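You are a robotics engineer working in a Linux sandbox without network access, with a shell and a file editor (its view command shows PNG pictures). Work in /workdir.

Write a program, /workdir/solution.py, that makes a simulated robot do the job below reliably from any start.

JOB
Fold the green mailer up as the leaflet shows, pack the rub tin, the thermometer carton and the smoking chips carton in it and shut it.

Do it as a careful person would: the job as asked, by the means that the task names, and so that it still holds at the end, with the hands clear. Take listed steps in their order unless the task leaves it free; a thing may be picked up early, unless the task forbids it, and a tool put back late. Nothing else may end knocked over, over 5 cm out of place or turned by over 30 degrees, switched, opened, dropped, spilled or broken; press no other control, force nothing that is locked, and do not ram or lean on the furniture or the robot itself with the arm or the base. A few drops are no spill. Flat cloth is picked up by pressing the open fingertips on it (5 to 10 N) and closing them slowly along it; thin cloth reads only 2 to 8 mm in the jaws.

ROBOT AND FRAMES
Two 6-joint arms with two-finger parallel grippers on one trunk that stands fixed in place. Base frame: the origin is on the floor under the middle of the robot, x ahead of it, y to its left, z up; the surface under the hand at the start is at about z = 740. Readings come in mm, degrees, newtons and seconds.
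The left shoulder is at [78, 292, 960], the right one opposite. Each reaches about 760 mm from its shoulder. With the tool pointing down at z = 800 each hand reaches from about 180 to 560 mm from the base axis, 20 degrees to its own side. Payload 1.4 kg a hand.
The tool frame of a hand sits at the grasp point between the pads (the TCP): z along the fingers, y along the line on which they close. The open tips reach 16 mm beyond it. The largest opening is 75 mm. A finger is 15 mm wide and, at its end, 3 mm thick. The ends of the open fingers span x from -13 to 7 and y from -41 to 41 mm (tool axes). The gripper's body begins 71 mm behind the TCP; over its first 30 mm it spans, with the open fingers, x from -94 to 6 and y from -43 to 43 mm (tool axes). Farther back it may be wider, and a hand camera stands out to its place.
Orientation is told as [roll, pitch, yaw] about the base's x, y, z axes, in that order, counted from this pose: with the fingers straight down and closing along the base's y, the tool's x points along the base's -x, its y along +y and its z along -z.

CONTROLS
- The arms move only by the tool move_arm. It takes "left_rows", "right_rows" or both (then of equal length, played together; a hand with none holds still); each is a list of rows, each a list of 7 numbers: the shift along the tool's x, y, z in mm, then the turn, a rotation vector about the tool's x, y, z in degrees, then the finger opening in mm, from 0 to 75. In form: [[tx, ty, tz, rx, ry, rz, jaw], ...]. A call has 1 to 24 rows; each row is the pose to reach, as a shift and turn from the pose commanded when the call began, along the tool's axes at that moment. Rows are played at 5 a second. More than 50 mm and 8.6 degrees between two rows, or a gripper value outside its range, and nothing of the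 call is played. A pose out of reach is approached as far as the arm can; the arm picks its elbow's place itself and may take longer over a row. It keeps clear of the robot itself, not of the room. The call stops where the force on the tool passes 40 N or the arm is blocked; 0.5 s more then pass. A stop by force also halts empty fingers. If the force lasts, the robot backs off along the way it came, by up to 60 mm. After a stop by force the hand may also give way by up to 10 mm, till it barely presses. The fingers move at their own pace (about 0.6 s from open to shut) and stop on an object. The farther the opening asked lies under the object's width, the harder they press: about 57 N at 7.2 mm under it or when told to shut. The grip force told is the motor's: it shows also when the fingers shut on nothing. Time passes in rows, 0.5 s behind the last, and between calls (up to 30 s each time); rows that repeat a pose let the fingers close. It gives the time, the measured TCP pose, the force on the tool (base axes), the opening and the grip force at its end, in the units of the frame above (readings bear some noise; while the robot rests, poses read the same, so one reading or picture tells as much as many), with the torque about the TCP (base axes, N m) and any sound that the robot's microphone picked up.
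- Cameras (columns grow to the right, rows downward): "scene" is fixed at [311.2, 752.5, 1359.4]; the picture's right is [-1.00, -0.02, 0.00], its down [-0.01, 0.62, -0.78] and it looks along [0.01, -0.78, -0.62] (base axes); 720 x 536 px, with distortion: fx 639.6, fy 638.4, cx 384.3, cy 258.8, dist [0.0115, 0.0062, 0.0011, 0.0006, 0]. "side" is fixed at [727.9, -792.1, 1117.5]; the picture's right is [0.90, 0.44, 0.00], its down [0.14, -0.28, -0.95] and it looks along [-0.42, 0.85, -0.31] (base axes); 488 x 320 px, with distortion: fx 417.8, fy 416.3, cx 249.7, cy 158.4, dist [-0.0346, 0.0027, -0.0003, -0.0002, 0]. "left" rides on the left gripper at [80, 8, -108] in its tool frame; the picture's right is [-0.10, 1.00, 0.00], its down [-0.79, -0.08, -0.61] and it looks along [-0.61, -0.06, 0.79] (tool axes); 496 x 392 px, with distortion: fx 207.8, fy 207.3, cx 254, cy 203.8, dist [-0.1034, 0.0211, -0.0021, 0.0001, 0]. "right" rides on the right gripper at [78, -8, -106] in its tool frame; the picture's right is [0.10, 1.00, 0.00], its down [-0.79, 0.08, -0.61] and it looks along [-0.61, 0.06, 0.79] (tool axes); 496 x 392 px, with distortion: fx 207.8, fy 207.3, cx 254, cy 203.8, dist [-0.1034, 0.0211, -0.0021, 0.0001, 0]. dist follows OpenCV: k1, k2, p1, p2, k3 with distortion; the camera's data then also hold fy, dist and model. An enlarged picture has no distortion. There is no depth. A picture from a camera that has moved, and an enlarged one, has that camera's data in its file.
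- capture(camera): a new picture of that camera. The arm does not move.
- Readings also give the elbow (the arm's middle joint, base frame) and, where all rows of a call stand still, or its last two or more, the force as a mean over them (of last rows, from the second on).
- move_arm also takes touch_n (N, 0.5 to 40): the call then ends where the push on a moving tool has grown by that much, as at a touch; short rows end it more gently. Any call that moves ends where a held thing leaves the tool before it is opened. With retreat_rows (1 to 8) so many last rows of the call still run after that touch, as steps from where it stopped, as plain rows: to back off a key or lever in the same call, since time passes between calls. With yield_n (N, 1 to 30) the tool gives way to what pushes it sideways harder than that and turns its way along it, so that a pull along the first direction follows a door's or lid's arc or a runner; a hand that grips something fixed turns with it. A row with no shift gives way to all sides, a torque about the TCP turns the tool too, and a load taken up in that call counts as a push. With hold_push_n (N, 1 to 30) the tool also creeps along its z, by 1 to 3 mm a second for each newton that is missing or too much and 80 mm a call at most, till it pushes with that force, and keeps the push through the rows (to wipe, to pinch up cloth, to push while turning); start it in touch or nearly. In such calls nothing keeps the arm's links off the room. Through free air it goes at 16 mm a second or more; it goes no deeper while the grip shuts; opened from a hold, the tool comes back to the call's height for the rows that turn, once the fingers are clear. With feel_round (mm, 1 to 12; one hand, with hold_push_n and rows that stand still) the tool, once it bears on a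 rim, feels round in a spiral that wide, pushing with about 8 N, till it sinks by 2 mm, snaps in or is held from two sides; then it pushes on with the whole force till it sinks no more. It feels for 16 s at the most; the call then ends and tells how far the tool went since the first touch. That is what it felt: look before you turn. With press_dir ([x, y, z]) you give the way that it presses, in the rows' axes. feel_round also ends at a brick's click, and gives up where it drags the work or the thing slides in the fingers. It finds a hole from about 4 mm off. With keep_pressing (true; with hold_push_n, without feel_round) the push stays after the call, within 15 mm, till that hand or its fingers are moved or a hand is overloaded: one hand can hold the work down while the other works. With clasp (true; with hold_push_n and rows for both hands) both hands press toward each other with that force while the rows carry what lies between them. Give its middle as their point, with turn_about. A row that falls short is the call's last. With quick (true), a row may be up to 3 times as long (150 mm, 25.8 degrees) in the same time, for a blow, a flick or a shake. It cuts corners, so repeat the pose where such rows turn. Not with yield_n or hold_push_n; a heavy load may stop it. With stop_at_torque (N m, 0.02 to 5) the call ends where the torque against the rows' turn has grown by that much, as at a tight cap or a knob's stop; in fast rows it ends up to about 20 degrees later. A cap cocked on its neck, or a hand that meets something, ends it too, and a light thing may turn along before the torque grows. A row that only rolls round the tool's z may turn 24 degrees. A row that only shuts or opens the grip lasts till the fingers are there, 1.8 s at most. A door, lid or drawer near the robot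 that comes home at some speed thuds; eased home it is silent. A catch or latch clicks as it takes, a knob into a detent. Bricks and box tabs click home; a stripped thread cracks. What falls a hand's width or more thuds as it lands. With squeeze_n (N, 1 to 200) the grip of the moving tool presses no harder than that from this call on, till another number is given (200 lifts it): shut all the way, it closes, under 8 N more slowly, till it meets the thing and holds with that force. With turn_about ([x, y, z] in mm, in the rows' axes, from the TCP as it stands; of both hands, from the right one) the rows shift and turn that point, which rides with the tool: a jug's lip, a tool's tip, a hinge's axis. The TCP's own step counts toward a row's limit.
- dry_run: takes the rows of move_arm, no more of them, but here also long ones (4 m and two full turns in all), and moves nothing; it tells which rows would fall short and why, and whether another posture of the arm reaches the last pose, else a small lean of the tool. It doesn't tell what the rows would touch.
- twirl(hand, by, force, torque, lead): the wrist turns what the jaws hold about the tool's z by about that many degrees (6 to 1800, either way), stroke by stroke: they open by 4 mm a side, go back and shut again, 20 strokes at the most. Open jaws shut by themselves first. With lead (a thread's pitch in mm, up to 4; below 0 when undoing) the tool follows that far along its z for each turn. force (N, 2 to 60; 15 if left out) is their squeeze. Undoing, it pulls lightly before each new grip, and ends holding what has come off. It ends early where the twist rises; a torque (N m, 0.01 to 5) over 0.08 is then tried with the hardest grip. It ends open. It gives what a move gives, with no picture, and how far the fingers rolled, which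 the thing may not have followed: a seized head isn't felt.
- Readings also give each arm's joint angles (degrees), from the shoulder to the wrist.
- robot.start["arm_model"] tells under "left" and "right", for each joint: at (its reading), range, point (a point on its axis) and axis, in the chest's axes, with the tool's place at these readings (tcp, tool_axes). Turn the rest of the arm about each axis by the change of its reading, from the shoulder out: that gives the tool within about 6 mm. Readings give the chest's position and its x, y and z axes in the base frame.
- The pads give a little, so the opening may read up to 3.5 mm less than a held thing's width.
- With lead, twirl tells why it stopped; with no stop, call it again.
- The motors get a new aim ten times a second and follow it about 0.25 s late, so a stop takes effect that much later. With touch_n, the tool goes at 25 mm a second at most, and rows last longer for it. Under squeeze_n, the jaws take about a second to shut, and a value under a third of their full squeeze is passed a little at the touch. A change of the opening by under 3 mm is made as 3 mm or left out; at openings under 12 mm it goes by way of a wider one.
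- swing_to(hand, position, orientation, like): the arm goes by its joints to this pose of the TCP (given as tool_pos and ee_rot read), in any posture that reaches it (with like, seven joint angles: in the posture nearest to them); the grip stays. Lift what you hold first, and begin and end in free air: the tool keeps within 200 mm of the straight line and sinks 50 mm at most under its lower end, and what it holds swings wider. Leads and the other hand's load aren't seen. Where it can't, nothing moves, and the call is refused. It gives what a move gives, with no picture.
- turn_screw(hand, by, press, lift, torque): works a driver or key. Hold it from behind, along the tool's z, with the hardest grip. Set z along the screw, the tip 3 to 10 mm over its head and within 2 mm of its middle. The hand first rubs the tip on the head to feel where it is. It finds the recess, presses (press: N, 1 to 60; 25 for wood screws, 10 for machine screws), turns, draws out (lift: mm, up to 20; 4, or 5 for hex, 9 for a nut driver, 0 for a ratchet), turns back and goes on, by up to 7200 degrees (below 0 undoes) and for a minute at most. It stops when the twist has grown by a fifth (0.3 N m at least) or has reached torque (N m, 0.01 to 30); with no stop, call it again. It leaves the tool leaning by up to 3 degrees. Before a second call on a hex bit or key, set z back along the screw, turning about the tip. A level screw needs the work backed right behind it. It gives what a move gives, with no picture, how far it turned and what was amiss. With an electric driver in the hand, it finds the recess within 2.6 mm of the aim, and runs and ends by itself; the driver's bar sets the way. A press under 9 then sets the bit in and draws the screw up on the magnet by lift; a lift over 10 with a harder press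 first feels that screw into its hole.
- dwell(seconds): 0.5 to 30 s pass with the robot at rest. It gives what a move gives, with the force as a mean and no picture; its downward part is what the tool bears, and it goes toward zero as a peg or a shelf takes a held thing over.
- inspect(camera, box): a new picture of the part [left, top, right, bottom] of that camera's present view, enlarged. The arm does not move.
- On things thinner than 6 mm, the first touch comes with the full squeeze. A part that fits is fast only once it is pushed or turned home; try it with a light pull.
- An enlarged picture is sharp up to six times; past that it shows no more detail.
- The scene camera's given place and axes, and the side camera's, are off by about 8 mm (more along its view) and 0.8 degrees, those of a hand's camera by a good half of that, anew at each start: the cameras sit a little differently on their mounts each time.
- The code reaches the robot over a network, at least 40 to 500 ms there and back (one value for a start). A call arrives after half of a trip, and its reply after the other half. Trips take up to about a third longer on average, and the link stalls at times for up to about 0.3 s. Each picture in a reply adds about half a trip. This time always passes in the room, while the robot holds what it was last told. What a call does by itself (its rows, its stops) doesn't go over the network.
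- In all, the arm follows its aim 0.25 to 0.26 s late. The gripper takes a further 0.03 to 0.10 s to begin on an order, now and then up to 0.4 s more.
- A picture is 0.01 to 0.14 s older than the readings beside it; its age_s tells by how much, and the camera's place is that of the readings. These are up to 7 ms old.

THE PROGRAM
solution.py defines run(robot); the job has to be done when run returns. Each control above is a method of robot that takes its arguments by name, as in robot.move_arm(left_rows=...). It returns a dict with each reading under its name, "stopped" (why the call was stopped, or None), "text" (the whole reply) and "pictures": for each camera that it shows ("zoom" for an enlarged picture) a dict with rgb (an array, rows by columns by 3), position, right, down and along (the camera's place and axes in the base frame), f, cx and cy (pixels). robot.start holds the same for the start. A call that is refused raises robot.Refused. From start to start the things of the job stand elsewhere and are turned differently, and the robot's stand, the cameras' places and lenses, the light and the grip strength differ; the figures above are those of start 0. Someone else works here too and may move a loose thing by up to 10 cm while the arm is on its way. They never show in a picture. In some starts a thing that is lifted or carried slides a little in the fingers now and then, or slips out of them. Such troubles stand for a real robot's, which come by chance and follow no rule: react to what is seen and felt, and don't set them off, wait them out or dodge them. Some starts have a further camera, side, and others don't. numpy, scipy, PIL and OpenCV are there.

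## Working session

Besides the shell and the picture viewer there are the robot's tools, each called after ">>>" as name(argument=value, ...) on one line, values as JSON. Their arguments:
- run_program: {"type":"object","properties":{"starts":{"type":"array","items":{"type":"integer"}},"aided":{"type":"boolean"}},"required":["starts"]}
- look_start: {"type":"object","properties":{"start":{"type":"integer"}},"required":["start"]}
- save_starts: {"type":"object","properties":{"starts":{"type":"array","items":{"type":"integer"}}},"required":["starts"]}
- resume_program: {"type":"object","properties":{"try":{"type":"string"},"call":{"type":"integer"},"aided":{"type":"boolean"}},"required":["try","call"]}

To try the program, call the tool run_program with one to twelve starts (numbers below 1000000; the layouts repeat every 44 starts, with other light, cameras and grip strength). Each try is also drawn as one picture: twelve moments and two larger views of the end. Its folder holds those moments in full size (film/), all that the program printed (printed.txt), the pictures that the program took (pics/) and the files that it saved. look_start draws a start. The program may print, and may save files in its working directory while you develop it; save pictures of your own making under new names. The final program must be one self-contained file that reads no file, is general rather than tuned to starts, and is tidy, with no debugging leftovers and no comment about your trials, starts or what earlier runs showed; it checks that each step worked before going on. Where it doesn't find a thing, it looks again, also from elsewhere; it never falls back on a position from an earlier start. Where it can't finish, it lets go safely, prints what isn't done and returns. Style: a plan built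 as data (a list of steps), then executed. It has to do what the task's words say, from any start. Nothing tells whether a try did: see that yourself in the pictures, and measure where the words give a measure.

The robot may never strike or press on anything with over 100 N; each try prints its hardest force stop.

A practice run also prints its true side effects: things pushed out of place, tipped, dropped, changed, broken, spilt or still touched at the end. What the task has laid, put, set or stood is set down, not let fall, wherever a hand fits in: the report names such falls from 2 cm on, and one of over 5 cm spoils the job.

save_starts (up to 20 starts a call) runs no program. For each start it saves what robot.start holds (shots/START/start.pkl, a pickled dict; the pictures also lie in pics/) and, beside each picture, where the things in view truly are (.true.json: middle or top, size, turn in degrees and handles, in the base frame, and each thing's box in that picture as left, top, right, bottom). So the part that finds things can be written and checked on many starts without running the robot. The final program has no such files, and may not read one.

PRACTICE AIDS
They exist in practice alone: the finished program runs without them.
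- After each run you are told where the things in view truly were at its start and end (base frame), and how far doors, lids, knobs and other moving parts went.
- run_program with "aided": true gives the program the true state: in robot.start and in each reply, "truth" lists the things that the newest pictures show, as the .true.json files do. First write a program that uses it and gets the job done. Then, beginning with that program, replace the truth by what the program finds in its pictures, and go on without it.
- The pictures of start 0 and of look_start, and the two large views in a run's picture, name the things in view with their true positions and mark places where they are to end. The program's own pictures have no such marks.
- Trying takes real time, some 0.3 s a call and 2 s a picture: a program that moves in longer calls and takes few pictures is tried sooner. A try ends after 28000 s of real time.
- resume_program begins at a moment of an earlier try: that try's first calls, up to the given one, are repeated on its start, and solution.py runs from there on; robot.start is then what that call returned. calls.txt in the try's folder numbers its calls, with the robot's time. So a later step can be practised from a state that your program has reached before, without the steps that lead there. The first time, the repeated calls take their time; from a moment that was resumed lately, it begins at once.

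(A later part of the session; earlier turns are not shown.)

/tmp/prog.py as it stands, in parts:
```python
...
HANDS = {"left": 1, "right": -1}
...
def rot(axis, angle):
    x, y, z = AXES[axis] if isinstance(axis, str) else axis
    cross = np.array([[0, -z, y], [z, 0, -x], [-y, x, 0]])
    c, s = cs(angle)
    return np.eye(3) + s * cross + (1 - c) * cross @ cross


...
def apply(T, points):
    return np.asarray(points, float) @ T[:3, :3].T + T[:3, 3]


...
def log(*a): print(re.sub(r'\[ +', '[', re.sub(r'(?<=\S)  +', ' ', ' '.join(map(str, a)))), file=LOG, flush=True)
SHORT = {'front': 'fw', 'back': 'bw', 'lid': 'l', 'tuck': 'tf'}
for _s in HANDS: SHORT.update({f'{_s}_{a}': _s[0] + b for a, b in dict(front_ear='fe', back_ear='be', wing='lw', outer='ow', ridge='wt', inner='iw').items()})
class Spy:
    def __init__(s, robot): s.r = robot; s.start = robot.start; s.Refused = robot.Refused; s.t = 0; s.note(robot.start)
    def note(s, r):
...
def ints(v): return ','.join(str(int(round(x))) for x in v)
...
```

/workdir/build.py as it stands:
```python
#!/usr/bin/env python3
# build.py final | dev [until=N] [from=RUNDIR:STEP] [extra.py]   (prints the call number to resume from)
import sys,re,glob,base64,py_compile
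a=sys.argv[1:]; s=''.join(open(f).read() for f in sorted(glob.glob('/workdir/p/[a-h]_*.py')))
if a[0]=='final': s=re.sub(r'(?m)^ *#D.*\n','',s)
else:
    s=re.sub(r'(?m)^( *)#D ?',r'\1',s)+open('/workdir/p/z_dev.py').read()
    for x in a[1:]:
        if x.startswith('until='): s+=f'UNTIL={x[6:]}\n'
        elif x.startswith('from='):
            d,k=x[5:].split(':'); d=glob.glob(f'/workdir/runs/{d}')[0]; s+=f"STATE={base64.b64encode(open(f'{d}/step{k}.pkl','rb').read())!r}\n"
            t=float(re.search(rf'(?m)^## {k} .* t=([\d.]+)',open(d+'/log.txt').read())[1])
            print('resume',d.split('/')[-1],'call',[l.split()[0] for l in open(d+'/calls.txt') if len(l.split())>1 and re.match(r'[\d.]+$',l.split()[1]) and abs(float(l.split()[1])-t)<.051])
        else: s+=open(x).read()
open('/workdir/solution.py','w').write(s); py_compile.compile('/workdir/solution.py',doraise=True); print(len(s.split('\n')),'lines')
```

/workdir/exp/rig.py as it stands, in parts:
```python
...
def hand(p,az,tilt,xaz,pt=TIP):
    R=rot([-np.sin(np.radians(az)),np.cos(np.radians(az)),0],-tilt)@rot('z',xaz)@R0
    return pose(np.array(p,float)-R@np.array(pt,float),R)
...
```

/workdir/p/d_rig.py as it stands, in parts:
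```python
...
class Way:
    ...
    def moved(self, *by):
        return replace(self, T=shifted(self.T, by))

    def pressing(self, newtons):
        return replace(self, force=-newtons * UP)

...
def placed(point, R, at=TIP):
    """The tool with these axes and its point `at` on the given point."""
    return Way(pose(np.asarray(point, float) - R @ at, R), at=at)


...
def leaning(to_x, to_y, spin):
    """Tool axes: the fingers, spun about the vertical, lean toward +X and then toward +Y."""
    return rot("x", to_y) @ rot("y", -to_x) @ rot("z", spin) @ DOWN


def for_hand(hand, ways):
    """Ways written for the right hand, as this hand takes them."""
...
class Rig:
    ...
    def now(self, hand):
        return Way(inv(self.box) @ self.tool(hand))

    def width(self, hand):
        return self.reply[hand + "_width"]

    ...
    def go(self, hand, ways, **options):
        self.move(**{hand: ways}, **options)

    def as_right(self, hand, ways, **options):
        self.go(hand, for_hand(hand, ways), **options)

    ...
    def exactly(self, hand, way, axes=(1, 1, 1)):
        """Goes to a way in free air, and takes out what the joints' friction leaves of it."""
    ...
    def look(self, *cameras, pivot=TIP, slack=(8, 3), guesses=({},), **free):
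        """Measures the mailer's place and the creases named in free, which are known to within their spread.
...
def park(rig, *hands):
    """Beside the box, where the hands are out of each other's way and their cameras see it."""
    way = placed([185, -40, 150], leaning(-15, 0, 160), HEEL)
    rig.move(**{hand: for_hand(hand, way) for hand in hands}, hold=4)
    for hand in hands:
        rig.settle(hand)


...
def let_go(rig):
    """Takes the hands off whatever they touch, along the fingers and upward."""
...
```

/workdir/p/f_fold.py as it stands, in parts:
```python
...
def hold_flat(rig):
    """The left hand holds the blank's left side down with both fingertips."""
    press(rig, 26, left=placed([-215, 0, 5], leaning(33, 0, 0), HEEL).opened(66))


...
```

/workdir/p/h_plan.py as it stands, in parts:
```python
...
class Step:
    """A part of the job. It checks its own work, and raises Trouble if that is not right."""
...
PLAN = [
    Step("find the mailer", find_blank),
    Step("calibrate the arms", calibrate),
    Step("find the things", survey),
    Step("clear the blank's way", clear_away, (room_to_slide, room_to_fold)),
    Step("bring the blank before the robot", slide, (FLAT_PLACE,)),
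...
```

>>> run_program(starts=[23,0,5,12], aided=true)

```text
start 23: the program ran to its end; ended at 947 s after 503 calls; force stops 0; side effects: none; picture: runs/058_start23/film.png
truly, at the start (base frame, mm): green mailer middle [471.0, -160.0, 741.0], turned 88.0 degrees; rub tin middle [510.0, 183.0, 748.0], turned -180.0 degrees; green mailer inside top [467.0, -160.0, 743.0], turned 88.0 degrees; thermometer carton middle [344.0, -421.0, 748.0], turned 145.0 degrees; smoking chips carton middle [377.0, 250.0, 748.0], turned -25.0 degrees; green mailer back wall middle [384.0, -158.0, 741.0], turned to -0.0 degrees (shut 90.0, open 0.0); green mailer lid middle [299.0, -155.0, 741.0], turned to -0.0 degrees (shut 90.0, open 0.0); green mailer left lid wing middle [296.0, -263.0, 741.0], turned to 0.0 degrees (shut 90.0, open 0.0); green mailer left back ear middle [382.0, -270.0, 741.0], turned to 0.0 degrees (shut 90.0, open 0.0); green mailer tuck flap middle [217.0, -152.0, 741.0], turned to -0.0 degrees (shut 90.0, open 0.0); green mailer right lid wing middle [303.0, -47.0, 741.0], turned to 0.0 degrees (shut 90.0, open 0.0); green mailer right back ear middle [389.0, -45.0, 741.0], turned to 0.0 degrees (shut 90.0, open 0.0); green mailer left outer wall middle [467.0, -289.0, 741.0], turned to -0.0 degrees (shut 90.0, open 0.0); green mailer right inner wall middle [478.0, 45.0, 741.0], turned to -0.0 degrees (shut 90.0, open 0.0); green mailer right wall top middle [477.0, 7.0, 741.0], turned to -0.0 degrees (shut 90.0, open 0.0); green mailer left wall top middle [466.0, -328.0, 741.0], turned to -0.0 degrees (shut 90.0, open 0.0)
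truly, at the end (base frame, mm): green mailer middle [441.0, 6.0, 741.0], turned -84.0 degrees; rub tin middle [469.0, 394.0, 748.0], turned 179.0 degrees; green mailer inside top [445.0, 7.0, 743.0], turned -84.0 degrees; thermometer carton middle [344.0, -421.0, 748.0], turned 145.0 degrees; smoking chips carton middle [364.0, 371.0, 748.0], turned -91.0 degrees; green mailer left lid wing middle [477.0, 118.0, 862.0], turned to 0.5 degrees (shut 90.0, open 0.0); green mailer left front ear middle [401.0, 94.0, 777.0], turned to 86.7 degrees (shut 90.0, open 0.0); green mailer left back ear middle [459.0, 99.0, 775.0], turned to 87.3 degrees (shut 90.0, open 0.0); green mailer lid middle [488.0, 11.0, 862.0], turned to 0.8 degrees (shut 90.0, open 0.0); green mailer left outer wall middle [428.0, 135.0, 742.0], turned to 0.4 degrees (shut 90.0, open 0.0); green mailer tuck flap middle [484.0, 10.0, 944.0], turned to 0.6 degrees (shut 90.0, open 0.0); green mailer front wall middle [387.0, 1.0, 777.0], turned to 85.7 degrees (shut 90.0, open 0.0); green mailer left wall top middle [424.0, 173.0, 742.0], turned to 0.4 degrees (shut 90.0, open 0.0); green mailer back wall middle [491.0, 11.0, 777.0], turned to 91.8 degrees (shut 90.0, open 0.0); green mailer right lid wing middle [492.0, -97.0, 861.0], turned to 13.7 degrees (shut 90.0, open 0.0); green mailer left inner wall middle [421.0, 211.0, 743.0], turned to 0.4 degrees (shut 90.0, open 0.0)
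truly, parts that move: green mailer back wall turns from 90 (shut) to 0 (open) degrees: -0 at the start, -0 to 153 on the way, 91.8 at the end; green mailer lid turns from 90 (shut) to 0 (open) degrees: -0 at the start, -0 to 8.5 on the way, 0.8 at the end; green mailer left lid wing turns from 90 (shut) to 0 (open) degrees: 0 at the start, 0 to 0.6 on the way, 0.5 at the end; green mailer left back ear turns from 90 (shut) to 0 (open) degrees: 0 at the start, -44.1 to 167.7 on the way, 87.3 at the end; green mailer tuck flap turns from 90 (shut) to 0 (open) degrees: -0 at the start, -0.5 to 0.7 on the way, 0.6 at the end; green mailer right lid wing turns from 90 (shut) to 0 (open) degrees: 0 at the start, 0 to 32.2 on the way, 13.7 at the end; green mailer right back ear turns from 90 (shut) to 0 (open) degrees: 0 at the start, -44.1 to 165.3 on the way, 87.2 at the end; green mailer left outer wall turns from 90 (shut) to 0 (open) degrees: -0 at the start, -2.7 to 8.1 on the way, 0.4 at the end

start 0: the program ran to its end; ended at 1058 s after 520 calls; force stops 0; side effects: none; picture: runs/058_start0/film.png
truly, at the start (base frame, mm): green mailer middle [237.0, -20.0, 741.0], turned -95.0 degrees; rub tin middle [345.0, 331.0, 748.0], turned 16.0 degrees; green mailer inside top [241.0, -20.0, 743.0], turned -95.0 degrees; thermometer carton middle [254.0, -349.0, 748.0], turned 124.0 degrees; smoking chips carton middle [482.0, 179.0, 748.0], turned 145.0 degrees; green mailer right back ear middle [313.0, -140.0, 741.0], turned to 0.0 degrees (shut 90.0, open 0.0); green mailer right outer wall middle [226.0, -148.0, 741.0], turned to -0.0 degrees (shut 90.0, open 0.0); green mailer right wall top middle [223.0, -187.0, 741.0], turned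 to -0.0 degrees (shut 90.0, open 0.0); green mailer right lid wing middle [399.0, -142.0, 741.0], turned to 0.0 degrees (shut 90.0, open 0.0); green mailer left inner wall middle [255.0, 185.0, 741.0], turned to -0.0 degrees (shut 90.0, open 0.0); green mailer left wall top middle [252.0, 147.0, 741.0], turned to -0.0 degrees (shut 90.0, open 0.0); green mailer back wall middle [324.0, -27.0, 741.0], turned to -0.0 degrees (shut 90.0, open 0.0); green mailer right inner wall middle [219.0, -225.0, 741.0], turned to -0.0 degrees (shut 90.0, open 0.0); green mailer left outer wall middle [248.0, 109.0, 741.0], turned to -0.0 degrees (shut 90.0, open 0.0); green mailer left back ear middle [332.0, 85.0, 741.0], turned to 0.0 degrees (shut 90.0, open 0.0); green mailer lid middle [409.0, -35.0, 741.0], turned to -0.0 degrees (shut 90.0, open 0.0)
truly, at the end (base frame, mm): green mailer middle [439.0, -7.0, 741.0], turned -79.0 degrees; rub tin middle [345.0, 383.0, 748.0], turned 91.0 degrees; green mailer inside top [443.0, -6.0, 743.0], turned -79.0 degrees; thermometer carton middle [254.0, -349.0, 748.0], turned 124.0 degrees; smoking chips carton middle [460.0, 407.0, 748.0], turned -179.0 degrees; green mailer right lid wing middle [499.0, -103.0, 862.0], turned to 24.2 degrees (shut 90.0, open 0.0); green mailer right inner wall middle [463.0, -131.0, 802.0], turned to 89.3 degrees (shut 90.0, open 0.0); green mailer right wall top middle [469.0, -160.0, 782.0], turned to 30.1 degrees (shut 90.0, open 0.0); green mailer right front ear middle [423.0, -101.0, 779.0], turned to 91.4 degrees (shut 90.0, open 0.0); green mailer left lid wing middle [469.0, 109.0, 862.0], turned to -0.2 degrees (shut 90.0, open 0.0); green mailer right outer wall middle [463.0, -128.0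, 760.0], turned to 31.8 degrees (shut 90.0, open 0.0); green mailer right back ear middle [483.0, -91.0, 775.0], turned to 87.9 degrees (shut 90.0, open 0.0); green mailer tuck flap middle [492.0, 3.0, 944.0], turned to 0.9 degrees (shut 90.0, open 0.0); green mailer lid middle [489.0, 3.0, 862.0], turned to -5.0 degrees (shut 90.0, open 0.0); green mailer front wall middle [384.0, -18.0, 776.0], turned to 81.3 degrees (shut 90.0, open 0.0); green mailer left front ear middle [389.0, 76.0, 779.0], turned to 88.0 degrees (shut 90.0, open 0.0)
truly, parts that move: green mailer right back ear turns from 90 (shut) to 0 (open) degrees: 0 at the start, -68.2 to 162 on the way, 87.9 at the end; green mailer right outer wall turns from 90 (shut) to 0 (open) degrees: -0 at the start, -0.4 to 90.4 on the way, 31.8 at the end; green mailer right wall top turns from 90 (shut) to 0 (open) degrees: -0 at the start, -0.1 to 77.5 on the way, 30.1 at the end; green mailer right lid wing turns from 90 (shut) to 0 (open) degrees: 0 at the start, 0 to 53.7 on the way, 24.2 at the end; green mailer left inner wall turns from 90 (shut) to 0 (open) degrees: -0 at the start, -0 to 1.6 on the way, 0.2 at the end; green mailer left wall top turns from 90 (shut) to 0 (open) degrees: -0 at the start, -0.3 to 1.9 on the way, -0.1 at the end; green mailer back wall turns from 90 (shut) to 0 (open) degrees: -0 at the start, -0 to 159.9 on the way, 92.4 at the end; green mailer right inner wall turns from 90 (shut) to 0 (open) degrees: -0 at the start, -0 to 140.6 on the way, 89.3 at the end

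start 5: the program ran to its end; ended at 725 s after 425 calls; force stops 0; side effects: none; picture: runs/058_start5/film.png
truly, at the start (base frame, mm): green mailer middle [408.0, -20.0, 741.0], turned -106.0 degrees; rub tin middle [326.0, 375.0, 748.0], turned 74.0 degrees; green mailer inside top [412.0, -21.0, 743.0], turned -106.0 degrees; thermometer carton middle [567.0, -343.0, 748.0], turned -48.0 degrees; smoking chips carton middle [638.0, 296.0, 748.0], turned 67.0 degrees; green mailer left front ear middle [358.0, 113.0, 741.0], turned to -0.0 degrees (shut 90.0, open 0.0); green mailer left inner wall middle [466.0, 178.0, 741.0], turned to -0.0 degrees (shut 90.0, open 0.0); green mailer left wall top middle [455.0, 141.0, 741.0], turned to -0.0 degrees (shut 90.0, open 0.0); green mailer left outer wall middle [444.0, 104.0, 741.0], turned to -0.0 degrees (shut 90.0, open 0.0); green mailer right front ear middle [294.0, -104.0, 741.0], turned to -0.0 degrees (shut 90.0, open 0.0); green mailer front wall middle [325.0, 5.0, 741.0], turned to 0.0 degrees (shut 90.0, open 0.0); green mailer right outer wall middle [372.0, -143.0, 741.0], turned to -0.0 degrees (shut 90.0, open 0.0); green mailer right wall top middle [361.0, -181.0, 741.0], turned to -0.0 degrees (shut 90.0, open 0.0); green mailer right inner wall middle [350.0, -217.0, 741.0], turned to -0.0 degrees (shut 90.0, open 0.0); green mailer left back ear middle [522.0, 64.0, 741.0], turned to 0.0 degrees (shut 90.0, open 0.0); green mailer right back ear middle [458.0, -152.0, 741.0], turned to 0.0 degrees (shut 90.0, open 0.0)
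truly, at the end (base frame, mm): green mailer middle [434.0, 13.0, 741.0], turned -84.0 degrees; rub tin middle [326.0, 375.0, 748.0], turned 74.0 degrees; green mailer inside top [438.0, 13.0, 743.0], turned -84.0 degrees; thermometer carton middle [395.0, -398.0, 748.0], turned 0.0 degrees; smoking chips carton middle [638.0, 296.0, 748.0], turned 67.0 degrees; green mailer left lid wing middle [468.0, 125.0, 862.0], turned to -0.0 degrees (shut 90.0, open 0.0); green mailer left front ear middle [395.0, 100.0, 776.0], turned to 88.9 degrees (shut 90.0, open 0.0); green mailer left back ear middle [452.0, 106.0, 774.0], turned to 87.9 degrees (shut 90.0, open 0.0); green mailer lid middle [479.0, 17.0, 862.0], turned to 0.3 degrees (shut 90.0, open 0.0); green mailer tuck flap middle [474.0, 17.0, 944.0], turned to 1.3 degrees (shut 90.0, open 0.0); green mailer left outer wall middle [421.0, 141.0, 742.0], turned to 0.2 degrees (shut 90.0, open 0.0); green mailer front wall middle [381.0, 8.0, 777.0], turned to 87.6 degrees (shut 90.0, open 0.0); green mailer left wall top middle [417.0, 180.0, 742.0], turned to 0.4 degrees (shut 90.0, open 0.0); green mailer right lid wing middle [484.0, -90.0, 861.0], turned to 12.8 degrees (shut 90.0, open 0.0); green mailer back wall middle [483.0, 18.0, 777.0], turned to 92.6 degrees (shut 90.0, open 0.0); green mailer left inner wall middle [413.0, 218.0, 742.0], turned to 0.3 degrees (shut 90.0, open 0.0)
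truly, parts that move: green mailer left front ear turns from 90 (shut) to 0 (open) degrees: -0 at the start, -67.3 to 166.1 on the way, 88.9 at the end; green mailer left inner wall turns from 90 (shut) to 0 (open) degrees: -0 at the start, -0 to 1.9 on the way, 0.3 at the end; green mailer left wall top turns from 90 (shut) to 0 (open) degrees: -0 at the start, -0.3 to 2.1 on the way, 0.4 at the end; green mailer left outer wall turns from 90 (shut) to 0 (open) degrees: -0 at the start, -1.5 to 8.2 on the way, 0.2 at the end; green mailer right front ear turns from 90 (shut) to 0 (open) degrees: -0 at the start, -67.3 to 164.2 on the way, 89.3 at the end; green mailer front wall turns from 90 (shut) to 0 (open) degrees: 0 at the start, -0.1 to 160.4 on the way, 87.6 at the end; green mailer right outer wall turns from 90 (shut) to 0 (open) degrees: -0 at the start, -0.2 to 0.2 on the way, -0 at the end; green mailer right wall top turns from 90 (shut) to 0 (open) degrees: -0 at the start, -0 to 1.3 on the way, 0.2 at the end

start 12: the program ran to its end; ended at 643 s after 404 calls; force stops 0; side effects: none; picture: runs/058_start12/film.png
truly, at the start (base frame, mm): green mailer middle [333.0, 211.0, 741.0], turned -126.0 degrees; rub tin middle [553.0, 440.0, 748.0], turned 155.0 degrees; green mailer inside top [336.0, 209.0, 743.0], turned -126.0 degrees; thermometer carton middle [495.0, -204.0, 748.0], turned -110.0 degrees; smoking chips carton middle [253.0, 457.0, 748.0], turned 98.0 degrees; green mailer left front ear middle [330.0, 353.0, 741.0], turned to -0.0 degrees (shut 90.0, open 0.0); green mailer right wall top middle [235.0, 75.0, 741.0], turned to -0.0 degrees (shut 90.0, open 0.0); green mailer right inner wall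 middle [213.0, 45.0, 741.0], turned to -0.0 degrees (shut 90.0, open 0.0); green mailer right outer wall middle [258.0, 107.0, 741.0], turned to -0.0 degrees (shut 90.0, open 0.0); green mailer right back ear middle [336.0, 70.0, 741.0], turned to 0.0 degrees (shut 90.0, open 0.0); green mailer left outer wall middle [409.0, 316.0, 741.0], turned to -0.0 degrees (shut 90.0, open 0.0); green mailer left wall top middle [432.0, 347.0, 741.0], turned to -0.0 degrees (shut 90.0, open 0.0); green mailer left inner wall middle [454.0, 378.0, 741.0], turned to -0.0 degrees (shut 90.0, open 0.0); green mailer front wall middle [263.0, 262.0, 741.0], turned to 0.0 degrees (shut 90.0, open 0.0); green mailer right front ear middle [198.0, 170.0, 741.0], turned to -0.0 degrees (shut 90.0, open 0.0); green mailer right lid wing middle [409.0, 23.0, 741.0], turned to 0.0 degrees (shut 90.0, open 0.0)
truly, at the end (base frame, mm): green mailer middle [431.0, 10.0, 741.0], turned -68.0 degrees; rub tin middle [553.0, 440.0, 748.0], turned 155.0 degrees; green mailer inside top [435.0, 12.0, 743.0], turned -68.0 degrees; thermometer carton middle [383.0, -400.0, 748.0], turned -179.0 degrees; smoking chips carton middle [253.0, 457.0, 748.0], turned 98.0 degrees; green mailer left lid wing middle [439.0, 130.0, 862.0], turned to 0.4 degrees (shut 90.0, open 0.0); green mailer left front ear middle [368.0, 85.0, 777.0], turned to 81.3 degrees (shut 90.0, open 0.0); green mailer left back ear middle [423.0, 112.0, 776.0], turned to 69.7 degrees (shut 90.0, open 0.0); green mailer lid middle [479.0, 30.0, 862.0], turned to 0.3 degrees (shut 90.0, open 0.0); green mailer left outer wall middle [383.0, 130.0, 742.0], turned to 0.1 degrees (shut 90.0, open 0.0); green mailer tuck flap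 middle [479.0, 30.0, 944.0], turned to 0.5 degrees (shut 90.0, open 0.0); green mailer front wall middle [382.0, -10.0, 777.0], turned to 87.3 degrees (shut 90.0, open 0.0); green mailer left wall top middle [368.0, 166.0, 742.0], turned to 0.3 degrees (shut 90.0, open 0.0); green mailer back wall middle [479.0, 30.0, 777.0], turned to 89.7 degrees (shut 90.0, open 0.0); green mailer left inner wall middle [354.0, 201.0, 742.0], turned to 0.3 degrees (shut 90.0, open 0.0); green mailer right lid wing middle [514.0, -72.0, 862.0], turned to 12.7 degrees (shut 90.0, open 0.0)
truly, parts that move: green mailer left front ear turns from 90 (shut) to 0 (open) degrees: -0 at the start, -64.6 to 163.6 on the way, 81.3 at the end; green mailer right wall top turns from 90 (shut) to 0 (open) degrees: -0 at the start, -0.1 to 1.3 on the way, 0.1 at the end; green mailer right inner wall turns from 90 (shut) to 0 (open) degrees: -0 at the start, -0.4 to 0.8 on the way, -0.4 at the end; green mailer right outer wall turns from 90 (shut) to 0 (open) degrees: -0 at the start, -0.2 to 0.3 on the way, 0 at the end; green mailer right back ear turns from 90 (shut) to 0 (open) degrees: 0 at the start, -44.1 to 165.3 on the way, 85.6 at the end; green mailer left outer wall turns from 90 (shut) to 0 (open) degrees: -0 at the start, -2.8 to 7.6 on the way, 0.1 at the end; green mailer left wall top turns from 90 (shut) to 0 (open) degrees: -0 at the start, -0.3 to 2.2 on the way, 0.3 at the end; green mailer left inner wall turns from 90 (shut) to 0 (open) degrees: -0 at the start, -0 to 2.1 on the way, 0.3 at the end
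```

```bash
cd /workdir; awk '/^## 6 /,0' runs/058_start23/log.txt | grep -v "drag\|things" | cut -c1-170
```

```text
## 6 start the back wall t=274.4 {}
  look lr 951/63 e 1,4,1 d 0,1,2 0,-1,3 bw=0 l=-0 {}
  look rs 998/28 e 1,5,1 d 0,0,3 -1,-1,1 l=-1 bw=1 rlw=-0 {}
  look r 185/3 e 3,7,1 d 0,0,-4 {}
  pinched r 72,183,2 e 1,-4,-3 F 0,-2,22 w65 {rlw=32}
  look rs 994/29 e 2,4,1 d 0,1,2 0,-1,1 l=-1 bw=1 rlw=12 {rlw=12}
  look r 258/21 e 5,9,1 d 0,-1,-4 rlw=12 {}
  under r 102,185,16 e 3,3,2 F 1,3,0 w23 {rlw=19}
  gripped r 102,181,14 e -1,-1,0 F 0,-1,0 w2 {rlw=29}
  lifted r 103,116,117 e 0,2,0 F -1,4,-3 w2 {x=362 bw=48 l=8 low=-3 lwt=2 liw=2}
  look rs 901/53 e 1,5,1 d 1,1,2 -1,-1,0 l=1 bw=18 rlw=14 {bw=18 l=0 rlw=14 low=-0 lwt=-0 liw=0}
  look rs 489/4 e 2,6,1 d 0,0,-2 0,1,1 bw=20 l=-1 tf=-1 {}
  swung r 47,-34,177 e -1,7,3 F 0,-5,1 w0 {bw=113 l=8}
  look rs 910/26 e 1,4,1 d 0,0,3 -1,-1,1 bw=51 l=1 tf=0 rlw=14 {bw=51 l=1}
## 7 slide the blank on t=396.6 {}
  look lrs 1332/65 e 1,4,0 d 0,1,1 0,0,2 -1,-1,1 bw=52 {}
  look lrs 1215/81 e -2,6,1 d 1,1,1 0,-1,0 -4,0,1 bw=50 {}
## 8 stand the back wall up t=415.8 {}
  look lrs 1331/69 e 1,4,1 d 1,1,1 0,0,2 -1,-1,0 fw=-0 bw=51 l=1 {}
  look rs 548/6 e 3,8,2 d 0,-1,-3 0,2,1 bw=50 l=0 tf=0 {}
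  swung r 47,-63,158 e -1,6,3 F 0,-4,0 w0 {bw=123 l=6}
  bear 155 a=155 f=17.5 r 46,-20,30 e 7,0,-11 F 0,6,10 w0 {bw=153 l=3 lbe=-44 rbe=-44}
  look rs 658/16 e 1,5,1 d 0,0,2 -1,0,0 l=1 fw=-0 bw=92 lbe=-23 rbe=-24 {bw=92 lbe=-24 rbe=-24}
## 9 slide the blank to the working place t=488.2 {}
  look lrs 1016/49 e 1,4,1 d 0,0,1 0,0,2 -1,-1,0 fw=-0 bw=93 {}
  look lrs 1000/46 e -1,5,1 d 2,0,1 0,0,-2 -3,0,0 fw=-0 bw=89 {}
  look lrs 960/50 e -2,6,1 d 2,0,1 0,0,-2 -3,0,0 fw=0 bw=88 {}
  look lrs 939/44 e -1,6,1 d 2,0,1 0,0,-2 -3,0,0 fw=0 bw=88!92 {}
## 10 start the front wall t=546.4 {}
  look lr 742/54 e 1,5,1 d 0,0,1 0,0,1 bw=88 l=0 {}
  look rs 721/21 e 1,6,1 d 0,0,1 -1,0,1 l=1 bw=88!92 fw=2 rfe=-1 {}
  look r 316/18 e 1,5,1 d 0,0,0 {}
  pinched r 66,-79,4 e 2,-3,-1 F -1,-1,22 w61 {rfe=33}
  look rs 722/21 e 1,4,1 d 0,0,2 -1,-1,0 l=1 bw=88!92 fw=1 rfe=11 {rfe=11}
  look r 419/39 e 3,8,1 d 0,0,0 rfe=12 {}
  under r 111,-78,17 e 5,4,3 F 2,-1,4 w21 {rfe=18}
  gripped r 113,-77,18 e 2,5,4 F 1,-2,3 w2 {rfe=30}
  lifted r 113,-57,34 e 2,2,0 F 1,-4,2 w2 {fw=54}
  look rs 673/18 e 2,6,1 d 0,0,1 -1,0,1 l=1 bw=88!92 fw=20 rfe=14 {fw=20 rfe=14}
## 11 stand the front wall up t=633.3 {}
  look lrs 1024/51 e 1,5,1 d 0,0,1 0,0,1 -1,-1,0 fw=20 bw=88 l=0 {}
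  look r 267/14 e 2,4,1 d 0,0,-2 fw=21 bw=89 {bw=88 l=1}
  bear 155 a=154 f=22.0 r 0,-11,20 e 7,-2,-4 F 1,-8,19 w0 {x=433 y=-6 yaw=-89 lfe=-28 fw=149 rfe=-28}
  look rs 529/12 e 1,6,1 d -1,0,1 -1,-1,0 l=-0 fw=88 bw=88 lfe=-9 rfe=-9 {lfe=-12 fw=88 rfe=-9}
## 12 fold the right ears in t=697.8 {}
  look lr 604/57 e 1,5,1 d 0,0,1 0,0,1 fw=87 bw=89 l=-0 {}
  look r 277/5 e 2,5,1 d 0,0,1 bw=89 l=-1 rbe=-24 rfe=-9 {}
  ear r 59,46,20 e 6,4,-3 F 1,-1,0 w0 {bw=78 rbe=165}
  ear r 56,-44,25 e 2,-2,5 F 3,0,1 w0 {rlw=15 rbe=87 rfe=162}
  look r 278/8 e 2,7,1 d 0,0,0 bw=78 l=-0 rbe=87 rfe=5!87 {rlw=14 rfe=87}
  ear r 56,-44,25 e 3,-1,5 F 2,1,1 w0 {bw=75 rfe=162}
  look r 284/15 e 0,7,1 d 0,0,1 bw=75 l=0 rbe=87 rfe=85!92 {rfe=92}
## 13 fold the left ears in t=790.3 {}
  look lr 570/61 e 2,7,1 d 0,0,1 0,0,0 fw=87 bw=76 l=0 {}
  look l 273/18 e 2,6,1 d 0,0,1 bw=76 l=1 lbe=-22 lfe=-12 {}
  ear l -60,48,21 e -6,5,-2 F -1,-1,1 w0 {lbe=168}
  ear l -55,-48,21 e -2,-6,1 F -3,0,1 w0 {lbe=88 lfe=168}
  look l 255/22 e -1,5,1 d 0,0,0 bw=77 l=1 lbe=87 lfe=85!90 {lfe=90}
## 14 roll the right side over t=853.6 {}
  look lrs 991/29 e 0,5,1 d 1,0,1 0,0,1 -1,0,0 fw=87 bw=77 l=1 row=0 rwt=1 riw=1 {}
  look r 264/5 e 0,5,1 d 0,0,1 fw=87 bw=91 row=-0 rwt=1 riw=1 {x=435 bw=91}
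  TROUBLE the right arm does not reach [449. -290. 838.] {x=438 yaw=-87 tilt=8 low=8}
## 14r roll the right side over t=881.7 {y=-3 tilt=0 low=0 lfe=87}
  look lrs 781/25 e 1,6,1 d 0,0,1 0,0,0 -1,0,1 fw=86 bw=90 l=2 row=-0 rwt=1 riw=1 {}
  look r 256/21 e -2,6,1 d 0,0,0 fw=85 bw=90 row=-1 rwt=1 riw=1 {x=441 bw=93}
  TROUBLE the right arm does not reach [467. -283. 838.] {y=0 yaw=-85 tilt=8 low=8}
## 14rr roll the right side over t=914.5 {y=3 tilt=0 low=0 lfe=86 fw=86}
  look lrs 826/22 e 1,5,1 d 0,0,1 0,0,0 -1,0,1 fw=86 bw=91 l=2 row=0 rwt=0 riw=1 {}
  look r 254/7 e 0,7,1 d 0,0,0 fw=85 bw=91 row=0 rwt=0 riw=1 {lfe=88}
  TROUBLE the right arm does not reach [472. -278. 838.] {tilt=8 low=8}
FAILED roll the right side over {x=441 y=6 yaw=-84 bw=92 lbe=87 rlw=14 rbe=87 lfe=87 fw=86 rfe=92}
```

```bash
cd /workdir && awk '/^## 6 /,0' runs/058_start0/log.txt | grep -v "drag\|things" | grep -v "^  look.*{}$" | cut -c1-170; for s in 5 12; do echo "== $s";  awk '/^## 6 /,0' runs/058_start$s/log.txt | grep -v "drag\|things" | grep  "pinch\|bear\|TROUBLE\|STOP\|##\|FAIL\|=[-0-9]*![-0-9]*.*!" | cut -c1-170; done
```

```text
## 6 start the back wall t=128.2 {}
  pinched r 62,180,-4 e -8,-7,-9 F -1,-2,21 w50 {}
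  pinched r 62,181,-3 e -9,-5,-8 F -2,-1,21 w51 {}
  pinched r 62,181,-3 e -9,-6,-8 F -1,-2,21 w51 {}
  pinched r 70,180,-1 e -1,-6,-6 F -1,-2,21 w65 {rlw=32}
  look rs 915/33 e 5,-2,-1 d 0,0,-1 0,0,0 l=-1 bw=1 rlw=11 {rlw=11}
  under r 101,184,17 e 3,2,4 F 0,-1,0 w21 {rlw=19}
  gripped r 102,182,17 e -1,0,3 F 1,-2,1 w2 {rlw=29}
  lifted r 103,118,118 e 0,4,2 F -1,4,-2 w2 {x=303 bw=50 low=-2 l=7}
  look rs 849/33 e 4,-1,-2 d 0,0,-1 -1,0,0 l=1 bw=19 rlw=14 {rlw=13 bw=19 low=0 l=1}
  swung r 46,-33,178 e -2,8,4 F 0,-4,2 w0 {bw=114 l=8}
  look rs 766/22 e 4,-1,-2 d 0,0,-1 -1,0,0 bw=51 l=2 tf=0 rlw=13 {bw=51 l=1}
## 7 slide the blank on t=338.4 {}
## 8 stand the back wall up t=378.6 {}
  swung r 47,-62,159 e -1,7,4 F 0,-3,0 w0 {bw=126 l=6}
  bear 155 a=156 f=17.5 r 43,-40,29 e 3,-19,-13 F -1,5,12 w0 {rbe=-66 bw=160 lbe=-66 l=13}
  look rs 529/19 e 5,-3,-1 d 0,0,0 -1,0,0 l=2 fw=1 bw=96!158 lbe=-45!-36 rbe=-35 {rbe=-36 bw=158 lbe=-36 l=2}
## 9 slide the blank to the working place t=447.2 {}
  look lrs 999/66 e 2,-7,-1 d 0,0,-1 2,1,1 -4,-1,0 fw=1 bw=93!158 {y=5}
## 10 start the front wall t=486.1 {}
  pinched r 65,-81,-1 e 1,-4,-6 F -2,0,20 w60 {rfe=32}
  look rs 572/28 e 5,-6,-1 d 0,1,1 -1,-1,1 l=3 bw=92!158 fw=2 rfe=10 {rfe=11}
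  under r 110,-79,17 e 3,3,3 F 2,-1,3 w22 {rfe=18}
  gripped r 112,-79,17 e 1,3,3 F 2,0,1 w2 {rfe=29}
  lifted r 112,-58,35 e 2,1,2 F 1,-4,2 w2 {x=425 fw=55}
  look rs 534/23 e 4,-5,-1 d 0,0,0 -1,0,0 l=3 bw=93!158 fw=20 rfe=13 {rfe=13 fw=20}
## 11 stand the front wall up t=568.0 {}
  look r 242/20 e 0,0,-2 d 0,-1,-2 fw=22 bw=91 {bw=93}
  bear 155 a=155 f=23.5 r -5,-8,20 e 3,-2,-7 F 0,-6,19 w0 {x=428 lfe=-45 rfe=-45 fw=154}
  look rs 370/15 e 4,-6,-1 d 0,1,0 -3,0,1 l=3 fw=95!91 bw=93 lfe=-28!-24 rfe=-28!-24 {lfe=-24 rfe=-24 fw=91}
## 12 fold the right ears in t=629.0 {}
  look r 288/5 e 2,-7,-2 d -1,0,1 bw=91 l=2 rbe=-33 rfe=-26 {x=439 y=1 fw=86}
  TROUBLE the right arm does not reach [562. -163. 786.] {}
## 12r fold the right ears in t=655.7 {x=433 y=7 bw=89 fw=81}
  look r 326/14 e 3,-5,-1 d 0,0,0 bw=88 l=3 rbe=-32!-36 rfe=-24 {x=431 y=5 fw=88}
  ear r 59,46,20 e 6,3,-4 F 1,0,0 w0 {rbe=162 bw=79}
  ear r 56,-47,23 e 3,-4,4 F 2,0,1 w0 {rbe=88 rfe=166}
  look r 318/12 e 3,-5,-1 d 0,0,0 bw=79 l=1 rbe=87 rfe=85!91 {rfe=91}
## 13 fold the left ears in t=720.1 {}
  ear l -60,47,21 e -7,4,-3 F -1,-1,0 w0 {lbe=161}
  ear l -58,-46,22 e -5,-4,2 F -4,1,1 w0 {lbe=87 lfe=166}
  look l 278/15 e 3,-6,-1 d 0,0,1 bw=78 l=0 lbe=87 lfe=86!92 {bw=77 lfe=92}
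## 14 roll the right side over t=783.7 {}
  look r 200/25 e 2,-8,-1 d 0,1,-4 fw=86 bw=87!82 row=2 rwt=1 riw=1 {x=433 y=-2 tilt=4 bw=82 low=2 lbe=90 lfe=95}
  tipped r 267,-1,15 e 2,-1,3 F 0,-1,0 w0 {x=426 y=-5 yaw=-91 tilt=9 low=9 lbe=92 lfe=98 fw=89}
  roll 3 r 123,-5,126 e -4,0,3 F 0,-1,0 w13 {x=423 y=-7 yaw=-93 tilt=3 row=69 rwt=7 bw=81 riw=6 low=3 lfe=100}
  roll 7 r 39,-10,59 e -2,-5,-3 F 0,-1,0 w54 {rbe=91 row=90 rwt=78 riw=36}
  STOP stopped in row 11 (right hand): the held thing left the tool; the commanded pose is now the measured one
  roll 10 r 82,-6,20 e -4,-1,1 F 0,-1,0 w12 {x=425 y=-5 yaw=-91 tilt=1 rwt=69 riw=111 low=1 lfe=98}
  seat 12 r 80,-8,16 e -2,-2,-4 F 0,1,11 w10 {}
  seat 20 r 79,-12,4 e -3,-5,-16 F 1,2,13 w9 {}
  seat 28 r 80,-18,1 e -2,-12,-19 F 1,-1,22 w9 {x=423}
  TROUBLE the right side did not lock {x=432 y=-9 yaw=-85 rbe=86 row=51 rwt=41 riw=68 lbe=87 lfe=88 rfe=90}
## 14r roll the right side over t=878.5 {}
  look r 120/4 e 2,-6,0 d 0,0,1 fw=89 bw=87!92 row=52 rwt=50!41 riw=60!68 {rlw=3 bw=92}
  roll 8 r 54,-2,54 e 1,3,16 F 0,1,1 w43 {x=434 yaw=-83 rbe=89 row=85 rwt=0 rlw=13 riw=127 lbe=89}
  roll 9 r 61,-1,51 e -9,4,26 F 0,1,1 w42 {rlw=22 riw=129}
  roll 10 r 72,2,49 e -14,7,30 F 0,1,1 w37 {row=88 rwt=3 rlw=34 riw=133 fw=91}
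  seat 12 r 70,1,48 e -2,-1,-1 F 0,0,11 w35 {rwt=16 rlw=42 riw=125 lbe=88}
  seat 20 r 75,-2,43 e 3,-4,-6 F -1,-1,18 w24 {row=90 rwt=14 rlw=52 riw=139}
  seat 28 r 81,-7,35 e 9,-9,-14 F 0,0,25 w10 {rwt=60 rlw=45 riw=119}
  TROUBLE the right side did not lock {row=88 rlw=33 riw=84 l=-7}
## 14rr roll the right side over t=969.5 {}
  look r 154/48 e 1,-6,-2 d 0,0,1 fw=90 bw=90 row=79!88 rwt=64!31 riw=50!82 {x=437 yaw=-80 rwt=31 rlw=29 l=-5}
  roll 8 r 61,-17,27 e 7,-12,-10 F 0,0,1 w38 {x=443 y=-3 yaw=-78 row=19 rwt=45 riw=124 fw=84}
  roll 9 r 70,-15,19 e 0,-10,-6 F 0,0,1 w25 {row=23 rwt=48 riw=129 fw=80}
  roll 10 r 81,-12,16 e -4,-7,-4 F 0,0,1 w14 {row=26 riw=131}
  seat 12 r 76,-15,13 e -5,-3,-2 F 1,2,12 w4 {row=29 rfe=92}
  seat 20 r 76,-18,10 e -6,-7,-5 F 1,0,21 w4 {row=31}
  seat 28 r 76,-25,3 e -5,-13,-12 F 1,1,26 w3 {x=441 riw=129}
  TROUBLE the right side did not lock {x=439 y=-7 rwt=30 rlw=24 riw=89}
FAILED roll the right side over {x=439 y=-7 yaw=-79 rbe=88 row=32 rwt=30 rlw=24 bw=92 riw=89 lbe=87 l=-5 lfe=88 rfe=91 fw=81}
== 5
## 6 start the back wall t=81.5 {}
  pinched r 62,183,-3 e -9,-4,-8 F 0,-1,21 w50 {}
  pinched r 63,182,-3 e -7,-5,-8 F 0,-2,21 w51 {}
  pinched r 70,182,1 e -1,-5,-4 F -1,-1,21 w64 {rlw=31}
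## 7 slide the blank on t=247.0 {}
## 8 stand the back wall up t=247.0 {}
  bear 155 a=156 f=19.0 r 46,-22,28 e 7,-3,-12 F 0,6,12 w0 {lbe=-60 rbe=-60 bw=158 l=3}
## 9 slide the blank to the working place t=309.6 {}
## 10 start the front wall t=372.8 {}
  pinched r 68,-81,1 e 4,-4,-4 F 0,-1,21 w55 {rfe=31}
## 11 stand the front wall up t=447.7 {}
  bear 155 a=156 f=25.0 r -7,-5,18 e 2,0,-10 F -1,-6,18 w0 {lfe=-67 rfe=-67 fw=160}
## 12 fold the right ears in t=503.2 {}
  TROUBLE the right arm does not reach [573. -155. 787.] {}
## 12r fold the right ears in t=524.8 {x=438 y=6 fw=83 bw=88}
## 13 fold the left ears in t=585.8 {x=430}
## 14 roll the right side over t=643.9 {}
  TROUBLE the right arm does not reach [450. -290. 838.] {tilt=8 low=8}
## 14r roll the right side over t=668.1 {y=6 tilt=0 low=0}
  TROUBLE the right arm does not reach [457. -285. 838.] {tilt=8 low=8}
## 14rr roll the right side over t=697.0 {x=434 y=10 yaw=-84 tilt=0 low=0}
  TROUBLE the right arm does not reach [462. -281. 838.] {tilt=8 low=8}
FAILED roll the right side over {x=434 y=13 yaw=-84 lfe=89 rfe=89 fw=88 lbe=88 rbe=85 rlw=13 bw=93}
== 12
## 6 start the back wall t=104.5 {}
  pinched r 72,182,1 e 1,-5,-4 F -1,-2,22 w66 {rlw=31}
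## 7 slide the blank on t=204.5 {}
## 8 stand the back wall up t=233.8 {}
  bear 155 a=154 f=17.5 r 44,-17,32 e 5,3,-9 F -1,6,11 w0 {rbe=-44 bw=153 lbe=-44 l=3}
## 9 slide the blank to the working place t=294.6 {}
## 10 start the front wall t=324.9 {}
  pinched r 67,-80,2 e 4,-3,-3 F -2,-1,23 w59 {rfe=33}
## 11 stand the front wall up t=398.1 {}
  bear 155 a=154 f=22.0 r -8,0,21 e 3,1,-8 F 0,-6,17 w0 {x=416 lfe=-64 fw=159 rfe=-64}
## 12 fold the right ears in t=451.2 {}
## 13 fold the left ears in t=507.6 {}
  look l 259/24 e 11,-1,-1 d 0,0,-1 bw=68 l=-1 lbe=87!69 lfe=85!89 {lfe=89}
## 14 roll the right side over t=564.1 {}
  TROUBLE the right arm does not reach [451. -290. 838.] {x=424 yaw=-84 tilt=8 low=7}
## 14r roll the right side over t=587.5 {x=420 y=4 yaw=-82 tilt=0 lfe=83 low=0 bw=90 lbe=70}
  TROUBLE the right arm does not reach [490. -280. 838.] {x=430 y=8 yaw=-77 tilt=8 low=7}
## 14rr roll the right side over t=615.1 {x=426 yaw=-75 tilt=0 lfe=84 low=0 bw=90 lbe=70}
  TROUBLE the right arm does not reach [532. -267. 838.] {x=435 y=11 yaw=-70 tilt=8 low=8}
FAILED roll the right side over {x=431 y=10 yaw=-68 lfe=81 rbe=86 fw=87 rfe=87 rlw=13 bw=90 lbe=70}
```

```bash
cd /workdir && awk '/^## 12 /,/^## 14r/' runs/058_start12/log.txt | cut -c1-170; awk '/^## 6 /,/^## 7/' runs/058_start5/log.txt | head -12| cut -c1-150; ls runs/058_start5/pics | sed -n 1,200p | tr '\n' ' ' | sed 's/\.png//g; s/[0-9]*_[a-z]*\.json//g' | cut -c1-900; grep -n "^## 6" runs/058_start5/log.txt; awk '$2>81 && $2<100' runs/058_start5/calls.txt | cut -c1-60
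```

```text
## 12 fold the right ears in t=451.2 {}
  look lr 554/41 e 13,-1,0 d 0,-1,-1 0,0,3 fw=94 bw=88 l=1 {}
  look r 243/7 e 13,-2,-1 d 0,0,2 bw=88 l=1 rbe=-23 rfe=-34 {fw=88}
  ear r 60,49,22 e 7,6,-2 F 1,-1,0 w0 {rbe=165 bw=74}
  ear r 56,-44,23 e 3,-1,4 F 2,1,1 w0 {rbe=86 rfe=161}
  look r 282/17 e 13,-1,-1 d 0,0,2 bw=76 l=-1 rbe=86 rfe=86 {rfe=87}
## 13 fold the left ears in t=507.6 {}
  look lr 598/38 e 12,0,-1 d 0,0,0 0,0,2 fw=87 bw=75 l=1 {}
  look l 291/14 e 13,0,0 d 0,0,0 bw=75 l=1 lbe=-22 lfe=-34 {}
  ear l -57,39,18 e -4,-4,-6 F -1,-2,1 w0 {bw=55 lbe=134}
  ear l -58,-44,21 e -5,-1,1 F -4,2,1 w0 {lfe=164 bw=67 lbe=69}
  look l 259/24 e 11,-1,-1 d 0,0,-1 bw=68 l=-1 lbe=87!69 lfe=85!89 {lfe=89}
## 14 roll the right side over t=564.1 {}
  look lrs 1013/39 e 12,-2,-1 d 1,0,-1 0,0,2 -1,0,0 fw=89 bw=67 l=0 row=-1 rwt=1 riw=1 {}
  look r 229/5 e 9,-1,0 d -1,0,2 fw=89 bw=92 row=-1 rwt=1 riw=1 {x=422 yaw=-86 lfe=87 bw=93 lbe=87}
  TROUBLE the right arm does not reach [451. -290. 838.] {x=424 yaw=-84 tilt=8 low=7}
## 14r roll the right side over t=587.5 {x=420 y=4 yaw=-82 tilt=0 lfe=83 low=0 bw=90 lbe=70}
## 6 start the back wall t=81.5 {}
  look lr 894/66 e 3,-3,0 d 0,1,3 0,-1,2 bw=0 l=-0 {}
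  look rs 929/29 e 4,-2,0 d 0,0,2 -1,0,1 l=-1 bw=1 rlw=-0 {}
  look r 175/7 e 5,0,0 d 0,0,-1 {}
  pinched r 62,183,-3 e -9,-4,-8 F 0,-1,21 w50 {}
  look rs 920/34 e 5,-2,0 d 0,1,2 0,-1,1 l=-0 bw=0 rlw=1 {}
  look r 176/8 e 6,-1,0 d 0,0,-2 {}
  pinched r 63,182,-3 e -7,-5,-8 F 0,-2,21 w51 {}
  look rs 918/36 e 5,-2,0 d 0,0,2 0,-1,1 l=-0 bw=0 rlw=0 {}
  look r 174/6 e 6,0,0 d 0,0,-1 {}
  pinched r 70,182,1 e -1,-5,-4 F -1,-1,21 w64 {rlw=31}
  look rs 925/30 e 5,-2,0 d 0,0,2 0,-1,1 l=-1 bw=1 rlw=10 {rlw=10}
 000_left  000_right  000_scene  000_side  002_left  003_right  004_scene  007_left  008_right  010_left  011_right  014_left  015_right  017_left  018_right  021_scene  022_side  024_left  025_right  026_scene  027_side  029_left  030_right  033_left  034_right  035_scene  036_side  037_left  038_right  039_scene  056_left  057_right  058_scene  060_left  061_right  062_scene  063_side  065_right  081_left  082_right  083_scene  084_side  086_left  087_right  092_right  093_scene  096_right  109_right  110_scene  112_right  129_right  130_scene  132_right  144_right  145_scene  147_right  160_right  161_scene  163_right  164_scene  172_right  173_scene  177_left  178_right  179_scene  181_left  182_right  183_scene  188_right  189_scene  210_right  211_scene  215_left  216_right  217_scene  231_left  232_right  233_scene  244_left  245_right  246_scene  257_left  258_right  259_scene  2
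22:## 6 start the back wall t=81.5 {}
69 81.5 s move_arm
70 81.6 s capture
71 81.8 s capture
72 81.9 s capture
73 82.1 s capture
74 86.2 s move_arm
75 86.3 s capture
76 86.5 s capture
77 89.0 s move_arm
78 90.4 s move_arm
79 92.6 s move_arm
80 92.7 s capture
81 92.9 s capture
82 98.1 s move_arm
83 98.2 s capture
84 99.6 s move_arm
```

```bash
cd /workdir && cat > x3.py <<'E'
def pinch3(rig, hand='right', edge=(144.2,182), name='lw', lean=30, spin=4, sq=6, top=12, N=20, mid=.15, margin=2.5, pre=-3, dl=0):
    outer, inner = np.array([6.5, -37.5, 16]), np.array([6.5, 39, 16])
    def R(t): return rot('y', -t) @ leaning(0, lean, 90) @ rot('z', spin)
    def over(height): return placed([*edge, height], R(pre), outer).moved(margin,0,0)
    def rolled(t, n=N, mid=0): return replace(placed([*apply(over(0).T, inner)[:2],5], R(t), inner).pressing(n), at=inner + (outer - inner) * mid)
    def slope(way): return np.degrees(np.arcsin(way.T[2, :3] @ (outer - inner) / 76.5))
    o = []; key = hand[0] + name
    def note(l): o.append(f"{l}:{rig.width(hand):.1f}/{TRUTH[key]:.1f}")
    def pos(): return ints(apply(for_hand(hand, rig.now(hand)).T, outer))+f' s{slope(for_hand(hand, rig.now(hand))):.1f}'
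    rig.as_right(hand, [over(70), over(14)], jaw=75, hold=3)
    rig.look(hand, pivot=outer * [1, -HANDS[hand], 1], slack=(10, 3))
    rig.exactly(hand, for_hand(hand, over(8)), axes=(1, 1, 0))
    rig.as_right(hand, [rolled(pre, n, .5) for n in (0, 4, 12)], step=4, hold=1); o.append(pos())
    level = slope(for_hand(hand, rig.now(hand))) - slope(rolled(0,0)) + dl
    rig.as_right(hand, rolled(level, N, mid), step=10, hold=2); o.append(pos())
    rig.go(hand, rig.goal[hand], jaw=50, squeeze_n=sq, hold=3); note('c'); o.append(pos())
    rig.as_right(hand, [rolled(level + t) for t in (6,top)], hold=1, turn=8.4); note(top)
    rig.as_right(hand, rolled(level + top, 6), jaw=75, hold=1)
    rig.as_right(hand, rolled(level + top - 4, 0).moved(10,0,25), step=15, hold=3)
    park(rig, hand)
    return ' '.join(o)
VARS=[{},dict(margin=5),dict(margin=5,mid=.3),dict(margin=5,pre=-6),dict(margin=5,spin=9),dict(margin=5,spin=0),dict(margin=5,lean=24),dict(margin=5,sq=10),{}]
def pinch_x(rig):
    park(rig, *HANDS); rig.look(*HANDS, back=6, lid=2); hold_flat(rig)
    for v in VARS:
        try: log(v, pinch3(rig, **v))
        except Trouble as e: log(v,e); let_go(rig)
PLAN[6] = Step('x', pinch_x, (), 1)
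E
./build.py dev until=6 from=058_start5:6 x3.py
```

```text
resume 058_start5 call ['69']
2200 lines
```

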